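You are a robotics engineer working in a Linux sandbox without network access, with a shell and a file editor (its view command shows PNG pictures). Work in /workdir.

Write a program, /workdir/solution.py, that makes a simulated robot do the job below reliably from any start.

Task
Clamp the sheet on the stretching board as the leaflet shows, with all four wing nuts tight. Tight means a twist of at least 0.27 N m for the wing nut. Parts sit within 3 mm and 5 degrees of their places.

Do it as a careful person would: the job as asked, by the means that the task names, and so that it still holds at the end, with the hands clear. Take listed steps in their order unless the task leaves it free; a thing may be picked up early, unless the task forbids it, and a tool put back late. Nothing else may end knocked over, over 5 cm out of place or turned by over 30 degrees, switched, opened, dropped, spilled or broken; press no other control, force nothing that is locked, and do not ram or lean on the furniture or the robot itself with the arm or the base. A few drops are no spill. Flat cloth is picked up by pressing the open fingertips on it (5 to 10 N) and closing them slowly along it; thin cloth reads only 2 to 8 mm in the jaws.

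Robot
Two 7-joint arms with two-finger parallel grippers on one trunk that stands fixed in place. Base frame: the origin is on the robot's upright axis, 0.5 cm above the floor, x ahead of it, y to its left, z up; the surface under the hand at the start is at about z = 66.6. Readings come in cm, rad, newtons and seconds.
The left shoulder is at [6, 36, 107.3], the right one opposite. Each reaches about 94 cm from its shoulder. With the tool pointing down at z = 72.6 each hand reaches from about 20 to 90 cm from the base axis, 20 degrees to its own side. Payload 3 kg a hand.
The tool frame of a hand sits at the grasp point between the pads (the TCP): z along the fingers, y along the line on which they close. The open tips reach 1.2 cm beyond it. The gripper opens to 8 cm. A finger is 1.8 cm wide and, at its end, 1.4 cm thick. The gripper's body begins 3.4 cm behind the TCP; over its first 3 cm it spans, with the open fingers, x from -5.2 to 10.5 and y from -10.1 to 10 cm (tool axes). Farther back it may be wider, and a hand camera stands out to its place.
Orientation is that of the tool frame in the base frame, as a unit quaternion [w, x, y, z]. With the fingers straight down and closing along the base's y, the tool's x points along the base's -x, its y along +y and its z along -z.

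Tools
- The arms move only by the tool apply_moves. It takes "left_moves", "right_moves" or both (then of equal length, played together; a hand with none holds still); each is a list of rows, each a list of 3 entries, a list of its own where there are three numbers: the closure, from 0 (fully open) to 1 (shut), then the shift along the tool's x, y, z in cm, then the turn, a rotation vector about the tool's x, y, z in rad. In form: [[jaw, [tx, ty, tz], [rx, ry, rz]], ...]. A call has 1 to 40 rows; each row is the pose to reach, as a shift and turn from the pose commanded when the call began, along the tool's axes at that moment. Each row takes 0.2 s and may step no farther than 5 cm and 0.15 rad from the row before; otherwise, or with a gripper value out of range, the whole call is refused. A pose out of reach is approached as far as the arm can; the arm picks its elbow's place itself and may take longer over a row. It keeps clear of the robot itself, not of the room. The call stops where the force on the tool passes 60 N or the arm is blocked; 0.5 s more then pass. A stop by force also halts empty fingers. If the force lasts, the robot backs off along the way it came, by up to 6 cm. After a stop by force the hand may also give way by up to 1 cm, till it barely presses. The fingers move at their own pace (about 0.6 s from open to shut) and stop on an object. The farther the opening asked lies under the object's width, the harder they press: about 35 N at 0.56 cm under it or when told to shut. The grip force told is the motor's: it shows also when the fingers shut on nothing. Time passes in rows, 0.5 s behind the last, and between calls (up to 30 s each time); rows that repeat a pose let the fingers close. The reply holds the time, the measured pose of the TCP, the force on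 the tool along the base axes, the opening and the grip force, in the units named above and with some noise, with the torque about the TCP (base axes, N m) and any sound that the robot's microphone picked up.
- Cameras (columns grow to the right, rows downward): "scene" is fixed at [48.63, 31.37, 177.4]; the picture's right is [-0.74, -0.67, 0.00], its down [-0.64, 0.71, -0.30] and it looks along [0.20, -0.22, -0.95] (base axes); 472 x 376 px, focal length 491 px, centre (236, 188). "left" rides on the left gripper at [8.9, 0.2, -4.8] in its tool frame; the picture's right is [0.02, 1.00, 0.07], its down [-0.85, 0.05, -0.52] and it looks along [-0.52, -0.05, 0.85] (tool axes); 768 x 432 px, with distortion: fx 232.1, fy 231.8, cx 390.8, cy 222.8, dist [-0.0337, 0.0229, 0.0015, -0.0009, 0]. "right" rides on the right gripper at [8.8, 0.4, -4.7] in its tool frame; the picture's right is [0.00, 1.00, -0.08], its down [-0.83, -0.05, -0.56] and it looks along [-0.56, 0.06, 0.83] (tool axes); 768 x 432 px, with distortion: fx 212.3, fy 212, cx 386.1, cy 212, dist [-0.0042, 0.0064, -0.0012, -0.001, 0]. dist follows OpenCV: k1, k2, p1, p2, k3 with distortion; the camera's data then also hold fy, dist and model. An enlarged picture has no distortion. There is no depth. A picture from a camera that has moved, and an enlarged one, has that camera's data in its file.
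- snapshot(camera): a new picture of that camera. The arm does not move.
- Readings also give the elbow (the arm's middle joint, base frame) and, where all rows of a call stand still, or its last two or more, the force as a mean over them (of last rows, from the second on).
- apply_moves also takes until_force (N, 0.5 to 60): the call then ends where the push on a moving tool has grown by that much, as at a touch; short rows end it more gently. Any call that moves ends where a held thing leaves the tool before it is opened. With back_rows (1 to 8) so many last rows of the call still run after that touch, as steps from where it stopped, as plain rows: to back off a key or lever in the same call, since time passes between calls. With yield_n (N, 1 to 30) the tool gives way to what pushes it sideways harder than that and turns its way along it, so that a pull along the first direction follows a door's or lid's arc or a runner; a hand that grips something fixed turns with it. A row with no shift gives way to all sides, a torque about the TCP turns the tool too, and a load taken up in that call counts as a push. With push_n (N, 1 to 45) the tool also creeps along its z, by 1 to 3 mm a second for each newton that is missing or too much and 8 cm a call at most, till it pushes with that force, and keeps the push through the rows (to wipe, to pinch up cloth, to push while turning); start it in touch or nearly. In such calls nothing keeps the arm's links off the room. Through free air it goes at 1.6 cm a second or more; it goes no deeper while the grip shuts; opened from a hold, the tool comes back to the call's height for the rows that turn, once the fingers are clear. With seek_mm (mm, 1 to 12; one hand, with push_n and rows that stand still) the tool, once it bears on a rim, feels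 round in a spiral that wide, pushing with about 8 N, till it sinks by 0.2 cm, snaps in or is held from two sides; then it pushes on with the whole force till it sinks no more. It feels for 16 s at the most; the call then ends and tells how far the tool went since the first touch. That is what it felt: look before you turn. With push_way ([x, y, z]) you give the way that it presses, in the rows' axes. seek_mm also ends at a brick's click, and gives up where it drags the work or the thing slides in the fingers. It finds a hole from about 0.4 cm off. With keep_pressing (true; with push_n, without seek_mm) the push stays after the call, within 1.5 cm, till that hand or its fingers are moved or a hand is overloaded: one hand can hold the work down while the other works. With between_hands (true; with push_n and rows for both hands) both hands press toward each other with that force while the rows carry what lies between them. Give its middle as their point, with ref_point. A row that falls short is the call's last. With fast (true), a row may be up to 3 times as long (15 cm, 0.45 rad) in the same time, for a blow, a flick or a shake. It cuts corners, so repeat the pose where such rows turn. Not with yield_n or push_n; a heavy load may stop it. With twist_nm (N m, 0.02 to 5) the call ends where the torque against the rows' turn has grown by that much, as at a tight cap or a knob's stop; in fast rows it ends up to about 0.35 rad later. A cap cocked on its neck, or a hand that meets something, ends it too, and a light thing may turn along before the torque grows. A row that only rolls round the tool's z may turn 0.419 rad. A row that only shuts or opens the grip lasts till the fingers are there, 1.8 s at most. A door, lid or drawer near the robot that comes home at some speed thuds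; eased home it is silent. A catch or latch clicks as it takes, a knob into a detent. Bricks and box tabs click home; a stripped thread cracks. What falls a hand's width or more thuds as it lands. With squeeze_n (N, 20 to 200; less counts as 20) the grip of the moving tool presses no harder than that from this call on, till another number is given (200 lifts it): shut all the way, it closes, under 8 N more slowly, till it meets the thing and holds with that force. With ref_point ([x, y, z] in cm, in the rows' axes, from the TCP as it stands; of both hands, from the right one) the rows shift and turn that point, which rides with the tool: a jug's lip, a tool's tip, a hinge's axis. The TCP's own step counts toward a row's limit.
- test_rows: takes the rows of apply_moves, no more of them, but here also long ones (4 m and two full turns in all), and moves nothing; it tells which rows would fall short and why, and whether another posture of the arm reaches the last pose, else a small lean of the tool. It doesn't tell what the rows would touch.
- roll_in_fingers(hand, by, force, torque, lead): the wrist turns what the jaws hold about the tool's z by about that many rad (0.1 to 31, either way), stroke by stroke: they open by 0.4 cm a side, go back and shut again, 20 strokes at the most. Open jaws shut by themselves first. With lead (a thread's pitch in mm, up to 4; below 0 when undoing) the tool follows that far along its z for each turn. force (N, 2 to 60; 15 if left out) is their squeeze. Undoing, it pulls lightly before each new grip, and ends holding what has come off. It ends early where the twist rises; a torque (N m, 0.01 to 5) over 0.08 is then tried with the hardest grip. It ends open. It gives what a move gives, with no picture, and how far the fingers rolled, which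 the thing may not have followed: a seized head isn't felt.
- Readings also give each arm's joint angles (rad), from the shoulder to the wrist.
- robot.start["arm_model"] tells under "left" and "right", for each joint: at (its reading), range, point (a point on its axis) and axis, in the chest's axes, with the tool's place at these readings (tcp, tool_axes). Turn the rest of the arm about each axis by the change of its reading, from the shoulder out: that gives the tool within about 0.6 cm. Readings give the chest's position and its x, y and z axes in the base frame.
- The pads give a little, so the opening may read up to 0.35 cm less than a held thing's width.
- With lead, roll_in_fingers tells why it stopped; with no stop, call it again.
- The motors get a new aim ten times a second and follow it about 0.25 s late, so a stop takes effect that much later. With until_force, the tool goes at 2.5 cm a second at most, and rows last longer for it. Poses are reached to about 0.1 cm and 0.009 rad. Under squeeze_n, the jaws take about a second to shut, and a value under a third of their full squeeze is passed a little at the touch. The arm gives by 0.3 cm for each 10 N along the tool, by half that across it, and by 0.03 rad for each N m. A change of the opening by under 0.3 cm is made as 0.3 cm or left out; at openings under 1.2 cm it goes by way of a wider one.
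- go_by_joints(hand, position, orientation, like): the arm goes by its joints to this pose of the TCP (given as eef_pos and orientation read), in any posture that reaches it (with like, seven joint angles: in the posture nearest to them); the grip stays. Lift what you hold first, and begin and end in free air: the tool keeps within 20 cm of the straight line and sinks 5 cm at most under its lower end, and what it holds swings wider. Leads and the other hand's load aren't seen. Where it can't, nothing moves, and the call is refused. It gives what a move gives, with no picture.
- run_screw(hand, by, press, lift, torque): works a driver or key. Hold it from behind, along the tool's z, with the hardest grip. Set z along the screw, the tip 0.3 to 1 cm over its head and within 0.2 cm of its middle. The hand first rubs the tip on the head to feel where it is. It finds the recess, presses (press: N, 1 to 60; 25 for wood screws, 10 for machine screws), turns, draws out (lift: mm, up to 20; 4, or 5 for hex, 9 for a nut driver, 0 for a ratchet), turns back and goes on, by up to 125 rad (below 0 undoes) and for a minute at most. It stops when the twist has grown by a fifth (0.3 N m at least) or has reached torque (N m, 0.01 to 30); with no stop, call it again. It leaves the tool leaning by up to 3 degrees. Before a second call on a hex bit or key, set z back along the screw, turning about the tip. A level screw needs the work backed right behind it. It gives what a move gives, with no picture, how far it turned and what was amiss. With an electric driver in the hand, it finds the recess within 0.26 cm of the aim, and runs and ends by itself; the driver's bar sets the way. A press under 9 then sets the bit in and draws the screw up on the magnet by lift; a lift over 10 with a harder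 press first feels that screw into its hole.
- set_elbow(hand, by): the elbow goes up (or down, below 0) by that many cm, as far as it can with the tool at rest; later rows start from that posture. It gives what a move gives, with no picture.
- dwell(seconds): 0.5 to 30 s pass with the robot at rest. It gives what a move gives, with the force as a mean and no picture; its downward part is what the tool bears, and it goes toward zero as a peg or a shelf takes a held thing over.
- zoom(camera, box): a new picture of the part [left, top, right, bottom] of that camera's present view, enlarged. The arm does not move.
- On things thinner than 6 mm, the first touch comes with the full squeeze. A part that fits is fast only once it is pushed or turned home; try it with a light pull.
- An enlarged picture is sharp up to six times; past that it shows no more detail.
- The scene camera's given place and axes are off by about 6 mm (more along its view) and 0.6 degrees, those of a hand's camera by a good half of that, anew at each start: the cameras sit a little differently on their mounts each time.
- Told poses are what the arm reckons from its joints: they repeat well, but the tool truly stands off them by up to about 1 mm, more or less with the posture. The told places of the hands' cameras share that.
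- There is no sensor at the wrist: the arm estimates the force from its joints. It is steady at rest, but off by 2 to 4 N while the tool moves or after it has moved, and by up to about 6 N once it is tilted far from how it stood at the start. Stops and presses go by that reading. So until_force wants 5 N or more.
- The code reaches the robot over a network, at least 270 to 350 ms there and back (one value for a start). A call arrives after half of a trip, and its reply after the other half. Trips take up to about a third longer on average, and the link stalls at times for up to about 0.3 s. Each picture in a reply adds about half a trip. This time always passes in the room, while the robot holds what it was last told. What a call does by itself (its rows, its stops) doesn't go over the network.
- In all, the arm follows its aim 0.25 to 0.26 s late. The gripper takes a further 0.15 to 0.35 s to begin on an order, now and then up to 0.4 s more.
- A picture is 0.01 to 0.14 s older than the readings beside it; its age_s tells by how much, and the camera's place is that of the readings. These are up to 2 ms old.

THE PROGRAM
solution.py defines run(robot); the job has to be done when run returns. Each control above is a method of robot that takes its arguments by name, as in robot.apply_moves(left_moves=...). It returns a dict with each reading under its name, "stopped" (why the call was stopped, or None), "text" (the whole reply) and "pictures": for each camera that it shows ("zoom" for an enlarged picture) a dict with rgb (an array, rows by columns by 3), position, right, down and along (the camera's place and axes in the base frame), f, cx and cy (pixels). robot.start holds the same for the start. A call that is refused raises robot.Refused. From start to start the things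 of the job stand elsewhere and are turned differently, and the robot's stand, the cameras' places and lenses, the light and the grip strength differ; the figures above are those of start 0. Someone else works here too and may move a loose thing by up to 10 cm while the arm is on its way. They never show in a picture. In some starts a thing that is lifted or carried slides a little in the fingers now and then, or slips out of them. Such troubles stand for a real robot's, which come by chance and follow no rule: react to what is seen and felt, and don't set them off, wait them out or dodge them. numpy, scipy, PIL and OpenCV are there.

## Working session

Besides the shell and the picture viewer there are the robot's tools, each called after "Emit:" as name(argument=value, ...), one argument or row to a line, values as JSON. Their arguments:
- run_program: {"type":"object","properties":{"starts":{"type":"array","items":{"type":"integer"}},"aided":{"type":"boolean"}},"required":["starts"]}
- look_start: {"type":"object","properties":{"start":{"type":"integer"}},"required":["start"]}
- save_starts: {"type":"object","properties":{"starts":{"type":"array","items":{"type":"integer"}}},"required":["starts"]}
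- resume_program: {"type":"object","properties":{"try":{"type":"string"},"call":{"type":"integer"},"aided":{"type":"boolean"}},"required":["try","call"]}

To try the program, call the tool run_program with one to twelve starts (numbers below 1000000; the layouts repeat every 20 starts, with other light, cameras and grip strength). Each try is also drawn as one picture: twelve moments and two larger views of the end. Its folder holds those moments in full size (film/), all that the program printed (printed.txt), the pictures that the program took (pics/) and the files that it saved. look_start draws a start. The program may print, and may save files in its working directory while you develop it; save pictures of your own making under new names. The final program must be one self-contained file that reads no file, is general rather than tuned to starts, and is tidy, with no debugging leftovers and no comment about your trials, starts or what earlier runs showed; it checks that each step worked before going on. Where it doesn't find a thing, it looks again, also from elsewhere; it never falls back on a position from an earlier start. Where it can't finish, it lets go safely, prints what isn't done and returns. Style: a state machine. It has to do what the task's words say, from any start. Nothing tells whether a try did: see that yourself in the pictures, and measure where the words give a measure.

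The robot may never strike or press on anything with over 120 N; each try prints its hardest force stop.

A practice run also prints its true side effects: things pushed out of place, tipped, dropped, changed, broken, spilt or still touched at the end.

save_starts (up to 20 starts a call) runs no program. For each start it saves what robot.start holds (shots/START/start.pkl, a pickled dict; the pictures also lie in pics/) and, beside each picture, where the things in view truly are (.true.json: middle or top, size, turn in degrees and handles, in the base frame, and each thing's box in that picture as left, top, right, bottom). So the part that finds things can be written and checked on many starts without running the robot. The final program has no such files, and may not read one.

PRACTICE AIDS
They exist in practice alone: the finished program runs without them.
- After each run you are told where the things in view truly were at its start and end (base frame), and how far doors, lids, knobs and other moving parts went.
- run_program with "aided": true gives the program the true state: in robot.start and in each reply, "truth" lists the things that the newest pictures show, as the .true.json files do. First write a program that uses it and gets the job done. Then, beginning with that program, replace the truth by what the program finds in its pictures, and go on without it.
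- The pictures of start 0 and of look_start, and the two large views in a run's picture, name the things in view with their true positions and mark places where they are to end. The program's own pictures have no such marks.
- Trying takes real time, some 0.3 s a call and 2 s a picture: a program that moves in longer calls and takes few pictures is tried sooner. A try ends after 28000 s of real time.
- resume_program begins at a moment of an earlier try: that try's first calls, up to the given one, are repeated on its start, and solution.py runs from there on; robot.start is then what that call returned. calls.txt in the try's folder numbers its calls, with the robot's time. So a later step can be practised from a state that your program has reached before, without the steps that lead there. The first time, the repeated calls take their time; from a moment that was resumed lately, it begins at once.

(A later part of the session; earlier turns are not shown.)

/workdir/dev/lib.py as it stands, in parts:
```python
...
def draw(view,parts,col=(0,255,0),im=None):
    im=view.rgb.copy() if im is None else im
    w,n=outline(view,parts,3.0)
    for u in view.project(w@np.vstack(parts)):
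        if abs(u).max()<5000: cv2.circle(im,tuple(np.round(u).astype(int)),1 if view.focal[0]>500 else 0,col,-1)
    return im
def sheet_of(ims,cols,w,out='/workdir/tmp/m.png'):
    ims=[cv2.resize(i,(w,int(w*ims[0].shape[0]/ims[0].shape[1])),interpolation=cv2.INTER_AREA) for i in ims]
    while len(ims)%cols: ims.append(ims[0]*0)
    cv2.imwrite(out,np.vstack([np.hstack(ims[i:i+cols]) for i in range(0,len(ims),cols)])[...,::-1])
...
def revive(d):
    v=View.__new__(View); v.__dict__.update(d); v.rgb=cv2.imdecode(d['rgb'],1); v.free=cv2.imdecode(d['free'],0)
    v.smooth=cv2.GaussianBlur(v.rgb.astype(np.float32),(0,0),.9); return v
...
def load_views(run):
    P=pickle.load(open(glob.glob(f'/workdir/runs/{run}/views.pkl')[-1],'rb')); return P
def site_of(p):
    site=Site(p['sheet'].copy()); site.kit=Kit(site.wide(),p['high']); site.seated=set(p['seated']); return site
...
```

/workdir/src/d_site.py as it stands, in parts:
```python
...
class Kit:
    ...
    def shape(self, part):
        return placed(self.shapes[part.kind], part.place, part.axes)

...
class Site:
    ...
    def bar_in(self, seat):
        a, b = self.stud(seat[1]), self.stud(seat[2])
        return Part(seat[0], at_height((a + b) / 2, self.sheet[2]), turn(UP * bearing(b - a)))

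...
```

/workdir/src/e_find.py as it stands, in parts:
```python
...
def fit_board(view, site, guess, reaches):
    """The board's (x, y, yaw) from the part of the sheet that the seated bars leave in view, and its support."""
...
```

Emit:
run_program(
  starts=[140,145,159,141,142,144,146,148,151,153,157,156],
  aided=true,
)

```text
start 140: the program ran to its end; ended at 2024 s after 912 calls; force stops 0; side effects: none; picture: runs/023_start140/film.png
truly, at the start (base frame, cm): stretching board middle [76.0, 2.5, 68.6], turned -11.0 degrees; short clamp bar middle [77.8, 32.6, 67.8], turned 157.0 degrees; long clamp bar middle [74.8, 26.7, 67.8], turned 153.0 degrees; short clamp bar middle [69.4, -23.4, 67.8], turned 152.0 degrees; long clamp bar middle [73.0, -19.5, 67.8], turned 147.0 degrees; wing nut middle [83.0, 46.7, 67.2], turned 105.0 degrees; wing nut middle [66.2, 19.8, 67.2], turned 15.0 degrees; wing nut middle [76.3, -41.8, 67.2], turned -59.0 degrees; wing nut middle [61.1, -27.0, 67.8], turned 126.0 degrees; wing nut tray middle [69.9, -23.0, 67.2], turned -117.0 degrees
truly, at the end (base frame, cm): stretching board middle [76.0, 2.1, 68.6], turned -13.0 degrees; short clamp bar middle [64.9, 4.8, 69.0], turned 77.0 degrees; long clamp bar middle [77.9, 10.1, 69.1], turned 167.0 degrees; short clamp bar middle [87.2, -0.5, 69.0], turned -103.0 degrees; long clamp bar middle [74.2, -5.8, 69.1], turned 167.0 degrees; wing nut middle [83.0, 46.7, 67.2], turned 105.0 degrees; wing nut middle [89.0, 7.5, 70.6], turned -159.0 degrees; wing nut middle [76.0, 2.1, 69.2], turned 120.0 degrees; wing nut middle [85.3, -8.4, 70.6], turned 144.0 degrees; wing nut tray middle [69.9, -23.0, 67.2], turned -117.0 degrees
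truly, parts that move: teal mailer left inner wall turns from 90 (shut) to 0 (open) degrees: -0 at the start, -0 to -0 on the way, -0 at the end; teal mailer left wall top turns from 90 (shut) to 0 (open) degrees: -0 at the start, -0 to -0 on the way, -0 at the end; teal mailer left outer wall turns from 90 (shut) to 0 (open) degrees: -0 at the start, -0 to -0 on the way, -0 at the end; teal mailer left back ear turns from 90 (shut) to 0 (open) degrees: 0 at the start, 0 to 0 on the way, 0 at the end; teal mailer left front ear turns from 90 (shut) to 0 (open) degrees: -0 at the start, -0 to -0 on the way, -0 at the end
fetch_bar: stopped in row 3 (right hand): the held thing left the tool; the commanded pose is now the measured one
check_bar: the board isn't where it was
DEV LIMIT
Not done: 0 bars are not in place and 2 wing nuts are not tight.

start 145: the program ran to its end; ended at 2056 s after 824 calls; force stops 0; side effects: none; picture: runs/023_start145/film.png
truly, at the start (base frame, cm): stretching board middle [79.5, 3.6, 81.2], turned -125.0 degrees; short clamp bar middle [96.3, 30.3, 80.3], turned -29.0 degrees; long clamp bar middle [90.9, 24.2, 80.3], turned 141.0 degrees; short clamp bar middle [61.3, -20.8, 80.3], turned -31.0 degrees; long clamp bar middle [65.7, -15.0, 80.3], turned 134.0 degrees; wing nut middle [93.0, 16.7, 79.7], turned 55.0 degrees; wing nut middle [96.3, 36.1, 80.2], turned -111.0 degrees; wing nut middle [72.3, -14.5, 79.6], turned -40.0 degrees; wing nut middle [65.1, -29.3, 80.2], turned -174.0 degrees; wing nut tray middle [60.3, -19.7, 79.5], turned -131.0 degrees
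truly, at the end (base frame, cm): stretching board middle [79.6, 3.5, 81.2], turned -126.0 degrees; short clamp bar middle [87.3, 14.1, 81.6], turned -36.0 degrees; long clamp bar middle [87.2, -2.0, 81.7], turned 54.0 degrees; short clamp bar middle [71.9, -7.2, 81.6], turned -36.0 degrees; long clamp bar middle [72.1, 9.0, 81.6], turned 54.0 degrees; wing nut middle [93.0, 16.7, 79.7], turned 54.0 degrees; wing nut middle [96.2, 35.9, 80.2], turned -110.0 degrees; wing nut middle [94.8, 8.7, 83.4], turned 0.0 degrees; wing nut middle [79.9, 3.6, 81.8], turned -120.0 degrees; sample pan tin middle [34.1, -62.0, 75.0], turned -53.0 degrees; wing nut tray middle [60.0, -19.9, 79.5], turned -131.0 degrees; teal mailer left inner wall middle [25.7, -67.6, 74.2], turned to -0.0 degrees (shut 90.0, open 0.0)
truly, parts that move: teal mailer left inner wall turns from 90 (shut) to 0 (open) degrees: -0 at the start, -0 to -0 on the way, -0 at the end; teal mailer left wall top turns from 90 (shut) to 0 (open) degrees: -0 at the start, -0 to -0 on the way, -0 at the end
plan_nut: there is no way to take hold of a wing nut
DEV LIMIT
Not done: 0 bars are not in place and 3 wing nuts are not tight.

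start 159: the program ran to its end; ended at 701 s after 348 calls; force stops 0; side effects: none; picture: runs/023_start159/film.png
truly, at the start (base frame, cm): stretching board middle [61.1, 2.9, 67.0], turned -18.0 degrees; short clamp bar middle [68.3, 27.5, 66.1], turned 149.0 degrees; long clamp bar middle [68.3, 22.0, 66.1], turned 150.0 degrees; short clamp bar middle [44.1, -21.7, 66.1], turned 163.0 degrees; long clamp bar middle [44.3, -16.0, 66.1], turned 158.0 degrees; wing nut middle [75.4, 31.1, 66.1], turned 11.0 degrees; wing nut middle [88.5, 31.7, 65.6], turned 80.0 degrees; wing nut middle [40.6, -40.3, 65.6], turned 6.0 degrees; wing nut middle [40.9, -30.3, 66.1], turned -78.0 degrees; clamp bar tray middle [71.8, 26.3, 65.5], turned -123.0 degrees; wing nut tray middle [42.3, -23.8, 65.5], turned -113.0 degrees; stretcher leaflet middle [88.0, -12.8, 77.4], turned -121.0 degrees
truly, at the end (base frame, cm): stretching board middle [53.7, 14.4, 67.0], turned -56.0 degrees; short clamp bar middle [46.9, 24.6, 67.4], turned 34.0 degrees; long clamp bar middle [70.2, 23.5, 66.1], turned 142.0 degrees; short clamp bar middle [60.9, 3.1, 67.4], turned 167.0 degrees; long clamp bar middle [44.3, -16.0, 66.1], turned 158.0 degrees; wing nut middle [78.3, 31.6, 66.1], turned 2.0 degrees; wing nut middle [88.5, 31.7, 65.6], turned 80.0 degrees; wing nut middle [40.6, -40.3, 65.6], turned 6.0 degrees; wing nut middle [40.9, -30.1, 66.1], turned -78.0 degrees; sample pan tin middle [34.6, -69.0, 72.4], turned -170.0 degrees; wing nut tray middle [42.3, -23.8, 65.5], turned -113.0 degrees
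check_bar: the bar isn't on its studs
fetch_bar: the bar sits askew in the jaws
survey: the board isn't where it was
survey: the board isn't where it was
survey: the board isn't where it was
survey: the board isn't where it was
survey: the board isn't where it was
survey: the board isn't where it was
survey: the board isn't where it was
Not done: 3 bars are not in place and 4 wing nuts are not tight.

start 141: the program ran to its end; ended at 1598 s after 644 calls; force stops 0; side effects: none; picture: runs/023_start141/film.png
truly, at the start (base frame, cm): stretching board middle [45.5, 16.4, 71.2], turned -172.0 degrees; short clamp bar middle [43.5, 43.4, 70.4], turned -152.0 degrees; long clamp bar middle [47.3, 38.6, 70.4], turned -163.0 degrees; short clamp bar middle [49.3, -10.3, 70.4], turned 154.0 degrees; long clamp bar middle [49.7, -3.1, 70.4], turned 167.0 degrees; wing nut middle [31.1, 51.0, 69.8], turned -71.0 degrees; wing nut middle [34.0, 53.8, 69.8], turned 70.0 degrees; wing nut middle [40.7, -22.8, 69.8], turned -142.0 degrees; wing nut middle [57.7, 2.3, 69.8], turned -23.0 degrees; clamp bar tray middle [44.2, 42.9, 69.7], turned -65.0 degrees; wing nut tray middle [50.0, -9.1, 69.7], turned -100.0 degrees; stretcher leaflet middle [72.9, 19.6, 81.1], turned -82.0 degrees
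truly, at the end (base frame, cm): stretching board middle [45.5, 16.6, 71.2], turned -173.0 degrees; short clamp bar middle [57.5, 18.0, 71.6], turned 97.0 degrees; long clamp bar middle [44.5, 25.1, 71.6], turned -173.0 degrees; short clamp bar middle [33.6, 15.1, 71.6], turned -83.0 degrees; long clamp bar middle [46.5, 8.0, 71.6], turned 7.0 degrees; wing nut middle [32.6, 23.6, 73.2], turned 57.0 degrees; wing nut middle [56.4, 26.5, 73.2], turned -11.0 degrees; wing nut middle [34.7, 6.6, 73.2], turned 173.0 degrees; wing nut middle [58.5, 9.5, 73.2], turned 56.0 degrees; clamp bar tray middle [44.2, 42.9, 69.7], turned -65.0 degrees; sample pan tin middle [55.5, -48.0, 68.5], turned -47.0 degrees; teal mailer left inner wall middle [60.1, -62.6, 66.5], turned to -0.0 degrees (shut 90.0, open 0.0); teal mailer left wall top middle [60.6, -65.5, 66.5], turned to -0.0 degrees (shut 90.0, open 0.0); teal mailer left front ear middle [53.9, -70.4, 66.5], turned to -0.0 degrees (shut 90.0, open 0.0); teal mailer left outer wall middle [61.0, -68.4, 66.5], turned to -0.0 degrees (shut 90.0, open 0.0); wing nut tray middle [50.0, -9.1, 69.7], turned -100.0 degrees
truly, parts that move: teal mailer left inner wall turns from 90 (shut) to 0 (open) degrees: -0 at the start, -0 to -0 on the way, -0 at the end; teal mailer left wall top turns from 90 (shut) to 0 (open) degrees: -0 at the start, -0 to -0 on the way, -0 at the end; teal mailer left front ear turns from 90 (shut) to 0 (open) degrees: -0 at the start, -0 to -0 on the way, -0 at the end; teal mailer left outer wall turns from 90 (shut) to 0 (open) degrees: -0 at the start, -0 to -0 on the way, -0 at the end
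plan_nut: a finger came down on something
Done: all four bars are in place and all four wing nuts are tight.

start 142: the program ran to its end; ended at 1561 s after 688 calls; force stops 1, the hardest at 60 N; side effects: none; picture: runs/023_start142/film.png
truly, at the start (base frame, cm): stretching board middle [51.4, 12.7, 82.5], turned -146.0 degrees; short clamp bar middle [43.9, 43.6, 81.5], turned -155.0 degrees; long clamp bar middle [48.1, 40.4, 81.5], turned -152.0 degrees; short clamp bar middle [59.2, -17.1, 81.5], turned 173.0 degrees; long clamp bar middle [57.0, -9.1, 81.5], turned -171.0 degrees; wing nut middle [39.7, 56.8, 80.9], turned -167.0 degrees; wing nut middle [53.5, 55.8, 81.5], turned 143.0 degrees; wing nut middle [51.6, -36.0, 80.9], turned 78.0 degrees; wing nut middle [66.4, -32.0, 80.9], turned -150.0 degrees; clamp bar tray middle [44.8, 45.2, 80.8], turned -66.0 degrees; wing nut tray middle [58.4, -16.8, 80.8], turned -80.0 degrees; stretcher leaflet middle [87.3, 23.3, 93.8], turned -85.0 degrees
truly, at the end (base frame, cm): stretching board middle [51.5, 13.0, 82.5], turned -146.0 degrees; short clamp bar middle [63.1, 20.6, 82.9], turned 123.0 degrees; long clamp bar middle [45.4, 22.2, 82.9], turned -151.0 degrees; short clamp bar middle [39.9, 5.2, 82.9], turned -57.0 degrees; long clamp bar middle [56.9, 4.7, 82.9], turned -146.0 degrees; wing nut middle [57.6, 28.9, 84.7], turned 93.0 degrees; wing nut middle [68.5, 12.4, 84.7], turned -6.0 degrees; wing nut middle [45.4, -3.0, 84.7], turned 61.0 degrees; wing nut middle [34.4, 13.5, 84.7], turned -53.0 degrees; clamp bar tray middle [44.8, 45.2, 80.8], turned -66.0 degrees; wing nut tray middle [58.4, -16.8, 80.8], turned -80.0 degrees
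put_down: stopped in row 13 (left hand): the held thing left the tool; the commanded pose is now the measured one
Done: all four bars are in place and all four wing nuts are tight.

start 144: the program ran to its end; ended at 1653 s after 693 calls; force stops 0; side effects: stretch nut11 is still touched; picture: runs/023_start144/film.png
truly, at the start (base frame, cm): stretching board middle [66.4, 9.5, 80.4], turned -87.0 degrees; short clamp bar middle [59.6, 45.6, 79.4], turned 167.0 degrees; long clamp bar middle [58.6, 38.7, 79.4], turned -9.0 degrees; short clamp bar middle [60.9, -23.0, 79.4], turned -171.0 degrees; long clamp bar middle [60.5, -15.1, 79.4], turned -172.0 degrees; wing nut middle [65.3, 28.6, 78.7], turned 126.0 degrees; wing nut middle [44.3, 27.1, 78.7], turned -8.0 degrees; wing nut middle [47.9, -9.7, 78.7], turned -32.0 degrees; wing nut middle [63.7, -36.1, 78.7], turned -68.0 degrees; wing nut tray middle [59.9, -21.8, 78.6], turned -89.0 degrees; clamp bar tray middle [60.4, 43.1, 78.6], turned -88.0 degrees
truly, at the end (base frame, cm): stretching board middle [66.6, 9.3, 80.4], turned -88.0 degrees; short clamp bar middle [66.2, 22.5, 80.9], turned -178.0 degrees; long clamp bar middle [76.0, 9.6, 80.9], turned -88.0 degrees; short clamp bar middle [67.0, -3.8, 80.9], turned -178.0 degrees; long clamp bar middle [57.2, 9.1, 81.0], turned -88.0 degrees; wing nut middle [76.4, -3.5, 82.8], turned -63.0 degrees; wing nut middle [75.5, 22.8, 82.8], turned 116.0 degrees; wing nut middle [57.7, -4.2, 82.8], turned -59.0 degrees; wing nut middle [41.8, -44.0, 104.3], turned 0.0 degrees; clamp bar tray middle [60.4, 43.1, 78.6], turned -88.0 degrees; wing nut tray middle [59.9, -21.8, 78.6], turned -89.0 degrees
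plan_nut: no wing nut is where one was seen
choose: no loose wing nut is in sight
choose: no loose wing nut is in sight
choose: no loose wing nut is in sight
choose: no loose wing nut is in sight
choose: no loose wing nut is in sight
choose: no loose wing nut is in sight
choose: no loose wing nut is in sight
choose: no loose wing nut is in sight
Not done: 0 bars are not in place and 1 wing nuts are not tight.

start 146: the program ran to its end; ended at 660 s after 322 calls; force stops 0; side effects: none; picture: runs/023_start146/film.png
truly, at the start (base frame, cm): stretching board middle [69.6, 2.9, 75.2], turned -106.0 degrees; short clamp bar middle [71.7, 37.0, 74.3], turned 168.0 degrees; long clamp bar middle [70.6, 28.9, 74.3], turned -13.0 degrees; short clamp bar middle [58.0, -23.1, 74.3], turned 179.0 degrees; long clamp bar middle [57.7, -17.4, 74.3], turned 173.0 degrees; wing nut middle [76.1, 20.5, 73.7], turned 82.0 degrees; wing nut middle [59.2, 42.4, 74.3], turned 62.0 degrees; wing nut middle [52.0, -34.3, 73.7], turned -92.0 degrees; wing nut middle [61.0, -35.2, 73.7], turned 179.0 degrees; wing nut tray middle [59.0, -22.5, 73.6], turned -96.0 degrees; clamp bar tray middle [71.3, 34.5, 73.6], turned -92.0 degrees; stretcher leaflet middle [91.9, -6.4, 85.2], turned -107.0 degrees
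truly, at the end (base frame, cm): stretching board middle [69.6, 2.8, 75.2], turned -106.0 degrees; short clamp bar middle [73.0, 14.3, 75.6], turned 164.0 degrees; long clamp bar middle [70.6, 28.9, 74.3], turned -13.0 degrees; short clamp bar middle [66.2, -8.7, 75.6], turned 164.0 degrees; long clamp bar middle [57.7, -17.4, 74.3], turned 173.0 degrees; wing nut middle [76.1, 20.5, 73.7], turned 82.0 degrees; wing nut middle [59.1, 42.2, 74.3], turned 62.0 degrees; wing nut middle [52.0, -34.3, 73.7], turned -92.0 degrees; wing nut middle [61.0, -35.2, 73.7], turned 179.0 degrees; wing nut tray middle [59.0, -22.5, 73.6], turned -96.0 degrees; clamp bar tray middle [71.3, 34.5, 73.6], turned -92.0 degrees; sample pan tin middle [58.0, -69.3, 68.3], turned 30.0 degrees
check_bar: the bar isn't on its studs
fetch_bar: a stud isn't where the sheet says it is
choose: no loose short bar is in sight
choose: no loose short bar is in sight
choose: no loose short bar is in sight
fetch_bar: a stud isn't where the sheet says it is
choose: no loose short bar is in sight
choose: no loose short bar is in sight
fetch_bar: a stud isn't where the sheet says it is
Not done: 3 bars are not in place and 4 wing nuts are not tight.

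start 148: the program ran to its end; ended at 2039 s after 897 calls; force stops 1, the hardest at 60 N; side effects: none; picture: runs/023_start148/film.png
truly, at the start (base frame, cm): stretching board middle [60.2, -2.1, 87.7], turned -89.0 degrees; short clamp bar middle [55.3, 30.9, 86.7], turned -3.0 degrees; long clamp bar middle [58.4, 23.1, 86.7], turned -176.0 degrees; short clamp bar middle [63.9, -34.2, 86.7], turned -177.0 degrees; long clamp bar middle [65.1, -24.5, 86.7], turned -174.0 degrees; wing nut middle [50.6, 44.4, 85.9], turned -7.0 degrees; wing nut middle [45.6, 45.7, 85.9], turned 90.0 degrees; wing nut middle [68.9, -45.8, 85.9], turned 2.0 degrees; wing nut middle [58.6, -41.0, 86.5], turned -156.0 degrees; clamp bar tray middle [56.4, 30.3, 85.8], turned -81.0 degrees; wing nut tray middle [65.4, -32.0, 85.8], turned -78.0 degrees
truly, at the end (base frame, cm): stretching board middle [60.5, -2.3, 87.7], turned -90.0 degrees; short clamp bar middle [60.4, 11.2, 88.2], turned 0.0 degrees; long clamp bar middle [50.9, -2.2, 88.2], turned 90.0 degrees; short clamp bar middle [60.5, -15.7, 88.2], turned -180.0 degrees; long clamp bar middle [70.1, -2.3, 88.2], turned -90.0 degrees; wing nut middle [70.1, 11.1, 90.3], turned -44.0 degrees; wing nut middle [51.0, 11.1, 90.3], turned 130.0 degrees; wing nut middle [51.0, -15.7, 90.3], turned 97.0 degrees; wing nut middle [70.1, -15.7, 90.3], turned 90.0 degrees; clamp bar tray middle [56.4, 30.3, 85.8], turned -81.0 degrees; wing nut tray middle [65.5, -32.0, 85.8], turned -78.0 degrees
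fetch_bar: a finger came down on something
plan_nut: the board isn't where it was
plan_nut: the board isn't where it was
plan_nut: the board isn't where it was
plan_nut: the board isn't where it was
plan_nut: stopped in row 3 (right hand): the held thing left the tool; the commanded pose is now the measured one
DEV LIMIT
Done: all four bars are in place and all four wing nuts are tight.

start 151: the program ran to its end; ended at 747 s after 348 calls; force stops 0; side effects: none; picture: runs/023_start151/film.png
truly, at the start (base frame, cm): stretching board middle [60.2, -9.5, 84.2], turned 175.0 degrees; short clamp bar middle [57.1, 19.4, 83.2], turned 171.0 degrees; long clamp bar middle [58.1, 13.3, 83.2], turned -11.0 degrees; short clamp bar middle [54.3, -43.1, 83.2], turned 163.0 degrees; long clamp bar middle [53.9, -36.2, 83.2], turned 169.0 degrees; wing nut middle [47.0, 31.7, 82.5], turned 149.0 degrees; wing nut middle [53.1, 33.5, 82.5], turned 65.0 degrees; wing nut middle [51.4, -47.7, 83.2], turned -5.0 degrees; wing nut middle [61.3, -53.7, 83.2], turned 164.0 degrees; clamp bar tray middle [59.4, 18.7, 82.4], turned -94.0 degrees; wing nut tray middle [53.2, -43.9, 82.4], turned -101.0 degrees
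truly, at the end (base frame, cm): stretching board middle [60.0, -9.4, 84.2], turned 175.0 degrees; short clamp bar middle [46.6, -8.3, 84.7], turned 85.0 degrees; long clamp bar middle [58.1, 13.3, 83.2], turned -11.0 degrees; short clamp bar middle [73.5, -10.7, 84.7], turned -95.0 degrees; long clamp bar middle [53.9, -36.2, 83.2], turned 169.0 degrees; wing nut middle [47.0, 31.7, 82.5], turned 149.0 degrees; wing nut middle [53.1, 33.5, 82.5], turned 65.0 degrees; wing nut middle [51.2, -47.7, 83.1], turned -5.0 degrees; wing nut middle [61.0, -53.6, 83.1], turned 164.0 degrees; wing nut tray middle [53.2, -43.9, 82.4], turned -101.0 degrees; clamp bar tray middle [59.4, 18.7, 82.4], turned -94.0 degrees
check_bar: the bar isn't on its studs
fetch_bar: the jaws closed on nothing
fetch_bar: the jaws closed on nothing
fetch_bar: the jaws closed on nothing
fetch_bar: the jaws closed on nothing
part_bars: there is no way to take hold of a short bar
part_bars: there is no way to take hold of a short bar
choose: stopped in row 20 (left hand): the arm was blocked; the commanded pose is now the measured one
survey: stopped in row 14 (left hand): the arm was blocked; the commanded pose is now the measured one
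While taking the hands away: stopped in row 3 (left hand): the arm was blocked (forearm on something outside); the commanded pose is now the measured one
Not done: 3 bars are not in place and 4 wing nuts are not tight.

start 153: the program ran to its end; ended at 2037 s after 846 calls; force stops 0; side effects: none; picture: runs/023_start153/film.png
truly, at the start (base frame, cm): stretching board middle [41.9, 19.6, 93.4], turned 106.0 degrees; short clamp bar middle [37.5, 49.0, 92.3], turned 176.0 degrees; long clamp bar middle [36.5, 41.4, 92.3], turned -173.0 degrees; short clamp bar middle [49.6, -15.3, 92.3], turned -160.0 degrees; long clamp bar middle [48.3, -9.5, 92.3], turned -159.0 degrees; wing nut middle [44.1, 52.7, 92.2], turned -132.0 degrees; wing nut middle [50.4, -30.2, 91.5], turned 26.0 degrees; wing nut middle [50.0, -1.6, 91.5], turned -113.0 degrees; clamp bar tray middle [37.5, 49.0, 91.5], turned -84.0 degrees; wing nut tray middle [50.9, -15.8, 91.5], turned -71.0 degrees; stretcher leaflet middle [78.9, 18.6, 105.8], turned -80.0 degrees
truly, at the end (base frame, cm): stretching board middle [44.4, 14.9, 93.4], turned 100.0 degrees; short clamp bar middle [42.1, 27.6, 93.9], turned -170.0 degrees; long clamp bar middle [53.6, 16.5, 93.9], turned 100.0 degrees; short clamp bar middle [46.7, 2.0, 93.9], turned -170.0 degrees; long clamp bar middle [35.3, 13.3, 93.9], turned -80.0 degrees; wing nut middle [45.1, 14.4, 94.1], turned -140.0 degrees; wing nut middle [51.2, 29.3, 95.9], turned 49.0 degrees; wing nut middle [55.8, 3.7, 95.9], turned 44.0 degrees; wing nut middle [37.6, 0.5, 95.8], turned 74.0 degrees; clamp bar tray middle [37.6, 49.0, 91.5], turned -84.0 degrees; wing nut tray middle [53.1, -23.4, 91.5], turned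 -74.0 degrees
fetch_bar: the right hand fell short by 22.6 cm
fetch_bar: the right hand fell short by 25.9 cm
fetch_bar: the right hand fell short by 25.7 cm
plan_nut: stopped in row 3 (left hand): the held thing left the tool; the commanded pose is now the measured one
start_nut: the nut didn't go onto the stud
plan_nut: the jaws closed on nothing
DEV LIMIT
Not done: 0 bars are not in place and 1 wing nuts are not tight.

start 157: the program ran to its end; ended at 1915 s after 844 calls; force stops 0; side effects: none; picture: runs/023_start157/film.png
truly, at the start (base frame, cm): stretching board middle [64.2, 1.1, 72.3], turned 176.0 degrees; short clamp bar middle [70.0, 26.5, 71.4], turned -179.0 degrees; long clamp bar middle [70.3, 20.3, 71.4], turned 179.0 degrees; short clamp bar middle [62.2, -24.9, 71.4], turned -11.0 degrees; long clamp bar middle [64.7, -17.8, 71.4], turned -179.0 degrees; wing nut middle [71.6, 32.3, 71.3], turned 77.0 degrees; wing nut middle [75.7, 38.0, 70.7], turned -15.0 degrees; wing nut middle [68.0, -40.1, 70.7], turned 162.0 degrees; wing nut middle [50.6, -38.9, 70.7], turned 144.0 degrees; clamp bar tray middle [71.7, 25.7, 70.7], turned -90.0 degrees; wing nut tray middle [64.7, -25.0, 70.7], turned -92.0 degrees
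truly, at the end (base frame, cm): stretching board middle [65.1, 1.2, 72.3], turned 175.0 degrees; short clamp bar middle [77.3, 0.2, 72.7], turned 85.0 degrees; long clamp bar middle [66.1, 11.1, 72.8], turned 169.0 degrees; short clamp bar middle [53.0, 2.2, 72.7], turned 85.0 degrees; long clamp bar middle [64.4, -7.5, 72.7], turned 175.0 degrees; wing nut middle [78.1, 8.8, 74.5], turned 17.0 degrees; wing nut middle [75.7, 38.0, 70.7], turned -15.0 degrees; wing nut middle [76.5, -8.5, 74.5], turned -86.0 degrees; wing nut middle [52.2, -6.4, 74.5], turned -178.0 degrees; sample pan tin middle [59.0, -66.9, 72.9], turned -38.0 degrees; wing nut tray middle [64.7, -25.0, 70.7], turned -92.0 degrees; clamp bar tray middle [71.7, 25.7, 70.7], turned -90.0 degrees
fetch_bar: the jaws closed on nothing
press_bar: the bar doesn't lie in its place
plan_nut: no wing nut is where one was seen
survey: the board isn't where it was
plan_nut: no wing nut is where one was seen
turn_nut: the right hand fell short by 12.5 cm
plan_nut: no wing nut is where one was seen
survey: the right hand fell short by 8.3 cm
survey: the board isn't where it was
Not done: 0 bars are not in place and 1 wing nuts are not tight.

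start 156: the program ran to its end; ended at 1075 s after 514 calls; force stops 0; side effects: none; picture: runs/023_start156/film.png
truly, at the start (base frame, cm): stretching board middle [50.2, 6.4, 60.4], turned 6.0 degrees; short clamp bar middle [53.4, 39.6, 59.6], turned 176.0 degrees; long clamp bar middle [51.8, 33.0, 59.6], turned 162.0 degrees; short clamp bar middle [56.0, -18.8, 59.6], turned 166.0 degrees; long clamp bar middle [56.9, -12.7, 59.6], turned 176.0 degrees; wing nut middle [35.7, 46.4, 59.1], turned 77.0 degrees; wing nut middle [41.8, 43.6, 59.6], turned 19.0 degrees; wing nut middle [59.1, -6.3, 59.1], turned -69.0 degrees; wing nut middle [55.3, -34.1, 59.1], turned -172.0 degrees; wing nut tray middle [57.3, -18.1, 59.0], turned -99.0 degrees; clamp bar tray middle [51.6, 37.4, 59.0], turned -91.0 degrees; stretcher leaflet middle [81.9, 9.0, 69.8], turned -81.0 degrees; sample pan tin middle [66.0, -59.0, 63.5], turned 0.0 degrees
truly, at the end (base frame, cm): stretching board middle [50.1, 6.5, 60.4], turned 6.0 degrees; short clamp bar middle [38.7, 5.3, 60.8], turned 96.0 degrees; long clamp bar middle [49.2, 15.5, 60.8], turned -178.0 degrees; short clamp bar middle [61.6, 7.6, 60.8], turned -84.0 degrees; long clamp bar middle [51.0, -1.6, 60.8], turned -174.0 degrees; wing nut middle [35.7, 46.4, 59.1], turned 77.0 degrees; wing nut middle [41.6, 43.6, 59.6], turned 19.0 degrees; wing nut middle [50.6, 6.1, 61.0], turned -106.0 degrees; wing nut middle [55.3, -34.1, 59.1], turned -172.0 degrees; clamp bar tray middle [51.6, 37.4, 59.0], turned -91.0 degrees; sample pan tin middle [66.0, -59.0, 63.5], turned 0.0 degrees; wing nut tray middle [57.3, -18.1, 59.0], turned -99.0 degrees; teal mailer left inner wall middle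 [65.2, -69.2, 62.9], turned to -0.0 degrees (shut 90.0, open 0.0); teal mailer left wall top middle [65.5, -72.0, 62.9], turned to -0.0 degrees (shut 90.0, open 0.0); teal mailer left front ear middle [58.7, -76.7, 62.9], turned to -0.0 degrees (shut 90.0, open 0.0)
truly, parts that move: teal mailer left inner wall turns from 90 (shut) to 0 (open) degrees: -0 at the start, -0 to -0 on the way, -0 at the end; teal mailer left wall top turns from 90 (shut) to 0 (open) degrees: -0 at the start, -0 to -0 on the way, -0 at the end; teal mailer left front ear turns from 90 (shut) to 0 (open) degrees: -0 at the start, -0 to -0 on the way, -0 at the end
seat_bar: stopped in row 5 (right hand): the held thing left the tool; the commanded pose is now the measured one
check_bar: the bar isn't on its studs
plan_nut: the board isn't where it was
plan_nut: the board isn't where it was
survey: the board isn't where it was
survey: the board isn't where it was
plan_nut: the board isn't where it was
survey: the board isn't where it was
plan_nut: the board isn't where it was
Not done: 0 bars are not in place and 4 wing nuts are not tight.
```

```bash
cd /workdir && cat > dev/lg.sh <<'E'
#!/bin/sh
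# lg.sh RUN T0 T1 [width]
sed -e 's/#/ #/' runs/$1/log.txt | awk -v a=$2 -v b=$3 '$1>=a && $1<=b' | grep -v -E "squeeze|find_surr|room_in|choose ->|survey ->" | sed -e "s/[{}']//g;s/  */ /g;s/\[ /[/g;s/ \]/]/g;s/stopped in row \([0-9]*\) ([a-z]* hand): the force on.*/STOP\1/;s/; the comm.*//;s/until_force:/uf/" | cut -c1-${4:-170}
E
chmod +x dev/lg.sh; for s in 142 157 156; do echo == $s; grep -E "bar_on_studs|fit_board|seat_bar|press_bar " runs/023_start$s/log.txt | sed 's/  */ /g' | cut -c1-130 | awk '$1<640' | tail -n +9; done
```

```text
== 142
 186.6 #83 bar_on_studs -> short[39.85 4.76 81.96] x[-0.56 0.83 -0.01] z[-0.01 0.01 1. ] 
 197.3 #87 fit_board -> ([51.36 12.64 0.6 ], 1.00) TRUE [51.4, 12.7, 82.5] y-146.0 t0
 197.3 #87 fit_board -> ([51.36 12.64 0.6 ], 1.00) TRUE [51.4, 12.7, 82.5] y-146.0 t0
 226.8 #101 fetch_bar -> seat_bar 
 251.6 #114 seat_bar -> check_bar 
 257.4 #116 fit_board -> ([51.38 12.65 0.6 ], 0.81) TRUE [51.4, 12.7, 82.5] y-146.0 t0
 257.4 #116 fit_board -> ([51.38 12.65 0.6 ], 0.81) TRUE [51.4, 12.7, 82.5] y-146.0 t0
 257.4 #116 bar_on_studs -> short[62.87 20.51 83.83] x[ 0.56 -0.83 -0. ] z[ 0. -0. 1.] 
 257.4 #116 check_bar -> press_bar 
 278.5 #122 press_bar -> choose 
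 290.2 #126 fit_board -> ([51.36 12.65 0.6 ], 0.81) TRUE [51.4, 12.7, 82.5] y-146.0 t0
 290.2 #126 fit_board -> ([51.36 12.65 0.6 ], 0.81) TRUE [51.4, 12.7, 82.5] y-146.0 t0
 318.1 #140 fetch_bar -> seat_bar 
 340.4 #153 seat_bar -> check_bar 
 344.2 #155 fit_board -> ([51.34 12.68 0.6 ], 0.81) TRUE [51.4, 12.7, 82.5] y-146.0 t0
 344.2 #155 fit_board -> ([51.34 12.68 0.6 ], 0.81) TRUE [51.4, 12.7, 82.5] y-146.0 t0
 344.2 #155 bar_on_studs -> long[56.93 4.51 82.37] x[-0.83 -0.56 0.01] z[0.01 0. 1. ] 
 344.2 #155 check_bar -> press_bar 
 363.3 #161 press_bar -> choose 
 374.6 #165 fit_board -> ([51.35 12.64 0.6 ], 0.82) TRUE [51.4, 12.7, 82.5] y-146.0 t0
 374.6 #165 fit_board -> ([51.35 12.64 0.6 ], 0.82) TRUE [51.4, 12.7, 82.5] y-146.0 t0
 401.8 #179 fetch_bar -> seat_bar 
 489.1 #234 seat_bar -> check_bar 
 493.1 #236 fit_board -> ([51.28 12.75 0.6 ], 0.67) TRUE [51.3, 12.8, 82.5] y-146.0 t0
 493.1 #236 fit_board -> ([51.28 12.75 0.6 ], 0.67) TRUE [51.3, 12.8, 82.5] y-146.0 t0
 493.1 #237 fit_board -> ([51.28 12.73 0.6 ], 0.67) TRUE [51.3, 12.8, 82.5] y-146.0 t0
 493.1 #237 bar_on_studs -> long[45.62 20.95 83.47] x[ 0.82 0.56 -0.09] z[0.07 0.05 1. ] 
 493.1 #237 check_bar -> press_bar 
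 555.3 #264 press_bar -> choose 
== 157
 201.5 #93 fit_board -> ([64.98 0.99 3.07], 1.00) TRUE [65.0, 1.0, 72.3] y176.0 t0
 232.4 #107 fetch_bar -> seat_bar 
 255.6 #118 seat_bar -> check_bar 
 261.7 #120 fit_board -> ([65.17 1. 3.07], 0.82) TRUE [65.2, 1.0, 72.3] y176.0 t0
 261.7 #120 fit_board -> ([65.17 1. 3.07], 0.82) TRUE [65.2, 1.0, 72.3] y176.0 t0
 261.7 #120 bar_on_studs -> short[77.37 0.15 72.05] x[-0.07 -1. 0. ] z[0. 0. 1.] 
 261.7 #120 check_bar -> press_bar 
 293.6 #127 press_bar -> choose 
 299.8 #130 fit_board -> ([65.17 0.98 3.07], 0.98) TRUE [65.2, 1.0, 72.3] y176.0 t0
 299.8 #130 fit_board -> ([65.17 0.98 3.07], 0.98) TRUE [65.2, 1.0, 72.3] y176.0 t0
 329.6 #144 fetch_bar -> seat_bar 
 355.3 #157 seat_bar -> check_bar 
 361.1 #159 fit_board -> ([64.93 0.95 3.07], 0.81) TRUE [65.1, 1.0, 72.3] y176.0 t0
 361.1 #159 fit_board -> ([64.93 0.95 3.07], 0.81) TRUE [65.1, 1.0, 72.3] y176.0 t0
 361.1 #159 bar_on_studs -> short[52.72 1.78 71.85] x[ 0.07 1. -0.01] z[0. 0.01 1. ] 
 361.1 #159 check_bar -> press_bar 
 381.8 #165 press_bar -> choose 
 388.0 #168 fit_board -> ([64.98 0.97 3.07], 0.81) TRUE [65.1, 1.0, 72.3] y176.0 t0
 388.0 #168 fit_board -> ([64.98 0.97 3.07], 0.81) TRUE [65.1, 1.0, 72.3] y176.0 t0
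 414.7 #182 fetch_bar -> seat_bar 
 434.8 #193 seat_bar -> check_bar 
 438.5 #195 fit_board -> ([64.98 0.93 3.08], 0.82) TRUE [65.0, 1.0, 72.3] y176.0 t0
 438.5 #195 fit_board -> ([64.98 0.93 3.08], 0.82) TRUE [65.0, 1.0, 72.3] y176.0 t0
 438.5 #195 bar_on_studs -> long[64.41 -7.76 71.94] x[-1. 0.07 0. ] z[0. 0. 1.] 
 438.5 #195 check_bar -> press_bar 
 458.0 #201 press_bar -> choose 
 470.0 #205 fit_board -> ([64.98 0.94 3.07], 0.82) TRUE [65.0, 1.0, 72.3] y176.0 t0
 470.0 #205 fit_board -> ([64.98 0.94 3.07], 0.82) TRUE [65.0, 1.0, 72.3] y176.0 t0
 496.6 #219 fetch_bar -> seat_bar 
 520.0 #232 seat_bar -> check_bar 
 523.9 #234 fit_board -> ([64.97 0.98 3.08], 0.58) TRUE [65.0, 1.0, 72.3] y176.0 t0
 523.9 #234 fit_board -> ([64.97 0.98 3.08], 0.58) TRUE [65.0, 1.0, 72.3] y176.0 t0
 523.9 #235 fit_board -> ([64.96 0.95 3.08], 0.55) TRUE [65.0, 1.0, 72.3] y176.0 t0
 523.9 #235 bar_on_studs -> long[65.44 9.69 73.45] x[ 0.99 -0.07 -0.11] z[ 0.11 -0.01 0.99] 
 523.9 #235 check_bar -> press_bar 
 586.7 #263 !! press_bar the bar doesn't lie in its place
 625.8 #284 fit_board -> ([64.99 0.99 3.08], 0.87) TRUE [65.0, 1.0, 72.3] y176.0 t0
 625.8 #284 fit_board -> ([64.99 0.99 3.08], 0.87) TRUE [65.0, 1.0, 72.3] y176.0 t0
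 625.8 #284 bar_on_studs -> None 
 639.4 #288 fit_board -> ([64.98 1.01 3.07], 0.83) TRUE [65.0, 1.0, 72.3] y176.0 t0
 639.4 #288 fit_board -> ([64.98 1.01 3.07], 0.83) TRUE [65.0, 1.0, 72.3] y176.0 t0
== 156
 174.5 #80 bar_on_studs -> None 
 211.3 #99 fit_board -> ([50.24 6.42 0.1 ], 1.00) TRUE [50.2, 6.4, 60.4] y6.0 t0
 211.3 #99 fit_board -> ([50.24 6.42 0.1 ], 1.00) TRUE [50.2, 6.4, 60.4] y6.0 t0
 211.3 #99 bar_on_studs -> None 
 224.7 #103 fit_board -> ([50.23 6.41 0.1 ], 1.00) TRUE [50.2, 6.4, 60.4] y6.0 t0
 224.7 #103 fit_board -> ([50.23 6.41 0.1 ], 1.00) TRUE [50.2, 6.4, 60.4] y6.0 t0
 255.1 #117 fetch_bar -> seat_bar 
 280.3 #130 seat_bar -> check_bar 
 286.2 #132 fit_board -> ([50.26 6.44 0.1 ], 0.98) TRUE [50.2, 6.4, 60.4] y6.0 t0
 286.2 #132 fit_board -> ([50.26 6.44 0.1 ], 0.98) TRUE [50.2, 6.4, 60.4] y6.0 t0
 286.2 #132 bar_on_studs -> short[61.65 7.6 60.16] x[ 0.1 -0.99 0. ] z[0. 0. 1.] 
 297.1 #136 fit_board -> ([50.25 6.41 0.1 ], 0.98) TRUE [50.2, 6.4, 60.4] y6.0 t0
 297.1 #136 fit_board -> ([50.25 6.41 0.1 ], 0.98) TRUE [50.2, 6.4, 60.4] y6.0 t0
 327.4 #150 fetch_bar -> seat_bar 
 352.3 #163 seat_bar -> check_bar 
 358.2 #165 fit_board -> ([50.08 6.43 0.1 ], 0.81) TRUE [50.2, 6.4, 60.4] y6.0 t0
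 358.2 #165 fit_board -> ([50.08 6.43 0.1 ], 0.81) TRUE [50.2, 6.4, 60.4] y6.0 t0
 358.2 #165 bar_on_studs -> short[38.69 5.27 59.95] x[-0.1 0.99 0.01] z[ 0. -0.01 1. ] 
 358.2 #165 check_bar -> press_bar 
 378.5 #171 press_bar -> choose 
 390.4 #175 fit_board -> ([50.1 6.42 0.1 ], 0.81) TRUE [50.2, 6.4, 60.4] y6.0 t0
 390.4 #175 fit_board -> ([50.1 6.42 0.1 ], 0.81) TRUE [50.2, 6.4, 60.4] y6.0 t0
 417.5 #189 fetch_bar -> seat_bar 
 440.3 #202 seat_bar -> check_bar 
 444.2 #204 fit_board -> ([50.12 6.35 0.1 ], 0.81) TRUE [50.2, 6.4, 60.4] y6.0 t0
 444.2 #204 fit_board -> ([50.12 6.35 0.1 ], 0.81) TRUE [50.2, 6.4, 60.4] y6.0 t0
 444.2 #204 bar_on_studs -> long[50.96 -1.77 60.11] x[-0.99 -0.1 0. ] z[0. 0. 1.] 
 444.2 #204 check_bar -> press_bar 
 462.6 #210 press_bar -> choose 
 474.3 #214 fit_board -> ([50.09 6.37 0.1 ], 0.81) TRUE [50.2, 6.4, 60.4] y6.0 t0
 474.3 #214 fit_board -> ([50.09 6.37 0.1 ], 0.81) TRUE [50.2, 6.4, 60.4] y6.0 t0
 502.5 #228 fetch_bar -> seat_bar 
 533.9 #245 seat_bar -> check_bar 
 537.8 #247 fit_board -> ([50.04 6.48 0.1 ], 0.65) TRUE [50.1, 6.5, 60.4] y6.0 t0
 537.8 #247 fit_board -> ([50.04 6.48 0.1 ], 0.65) TRUE [50.1, 6.5, 60.4] y6.0 t0
 537.8 #248 fit_board -> ([50. 6.46 0.1 ], 0.64) TRUE [50.1, 6.5, 60.4] y6.0 t0
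 537.8 #248 bar_on_studs -> long[49.13 14.6 61.37] x[ 0.99 0.1 -0.11] z[0.11 0.01 0.99] 
 537.8 #248 check_bar -> press_bar 
 599.6 #274 press_bar -> choose 
```

```bash
cd /workdir && for s in 146 151 159 140 148; do echo == $s; grep -E -B4 '!! (check_bar|plan_nut the board)' runs/023_start$s/log.txt | sed 's/  */ /g' | cut -c1-130 | head -5; done; cat > tmp/t.py <<'E'
exec(open('dev/lib.py').read())
ims=[]
for run,call in ((142,116),(157,120),(146,0),(151,0),(159,0),(156,247)):
    P=load_views(f'023_start{run}')
    if call==0: call=[int(l.split('#')[1].split()[0]) for l in open(f'runs/023_start{run}/log.txt') if '!! check_bar' in l][0]
    p=[q for q in P if q['call']==call][0]; v=revive(p['view']); site=site_of(p)
    x,s=fit_board(v,site,site.sheet[[0,1,3]],(0.35,0.2,0.12)); print(run,call,x,s)
    site.sheet[[0,1,3]]=x
    ims.append(draw(v,[q for seat in site.seated for q in site.kit.shape(site.bar_in(seat))]))
sheet_of(ims,2,760)
E
python3 tmp/t.py
```

```text
== 146
 269.1 #131 seat_bar -> check_bar 
 273.0 #133 fit_board -> ([69.56 2.64 1.3 ], 0.81) TRUE [69.6, 2.8, 75.2] y-106.0 t0
 273.0 #133 fit_board -> ([69.62 2.86 1.3 ], 0.83) TRUE [69.6, 2.8, 75.2] y-106.0 t0
 273.0 #133 bar_on_studs -> None 
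 273.0 #133 !! check_bar the bar isn't on its studs
== 151
 267.6 #125 seat_bar -> check_bar 
 273.6 #127 fit_board -> ([59.93 -9.44 3.05], 0.81) TRUE [60.0, -9.4, 84.2] y175.0 t0
 273.6 #127 fit_board -> ([59.93 -9.44 3.05], 0.81) TRUE [60.0, -9.4, 84.2] y175.0 t0
 273.6 #127 bar_on_studs -> None 
 273.6 #127 !! check_bar the bar isn't on its studs
== 159
 255.0 #118 seat_bar -> check_bar 
 261.0 #120 fit_board -> ([60.97 2.92 2.83], 0.81) TRUE [61.1, 2.9, 67.0] y-18.0 t0
 261.0 #120 fit_board -> ([60.97 2.92 2.83], 0.81) TRUE [61.1, 2.9, 67.0] y-18.0 t0
 261.0 #120 bar_on_studs -> None 
 261.0 #120 !! check_bar the bar isn't on its studs
== 140
 562.3 #227 fit_board -> ([64.96 3.66 2.93], 0.52) TRUE [65.3, 4.4, 68.6] y-12.0 t0
 567.6 #229 fit_board -> ([65.19 4.5 2.93], 0.52) TRUE [65.3, 4.4, 68.6] y-12.0 t0
 567.6 #229 fit_board -> ([65.19 4.5 2.93], 0.52) TRUE [65.3, 4.4, 68.6] y-12.0 t0
 567.6 #230 fit_board -> ([65.14 4.51 2.93], 0.53) TRUE [65.3, 4.4, 68.6] y-12.0 t0
 567.6 #230 !! check_bar the board isn't where it was
== 148
 977.7 #432 fit_board -> ([60.19 -2.12 1.6 ], 0.53) TRUE [60.2, -2.1, 87.7] y-89.0 t0
 982.8 #434 fit_board -> ([60.18 -1.86 1.6 ], 0.53) TRUE [60.2, -2.1, 87.7] y-89.0 t0
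 982.8 #434 fit_board -> ([60.18 -1.86 1.6 ], 0.53) TRUE [60.2, -2.1, 87.7] y-89.0 t0
 982.8 #435 fit_board -> ([60.17 -1.86 1.6 ], 0.53) TRUE [60.2, -2.1, 87.7] y-89.0 t0
 982.8 #435 !! plan_nut the board isn't where it was
142 116 [51.376 12.647  0.599] 0.8122743682310469
157 120 [65.168  1.001  3.072] 0.8178137651821862
146 133 [69.563  2.634  1.297] 0.8173076923076923
151 127 [59.93  -9.437  3.054] 0.8089430894308943
159 120 [60.972  2.923  2.826] 0.8066914498141264
156 247 [50.039  6.479  0.102] 0.6331877729257642
```

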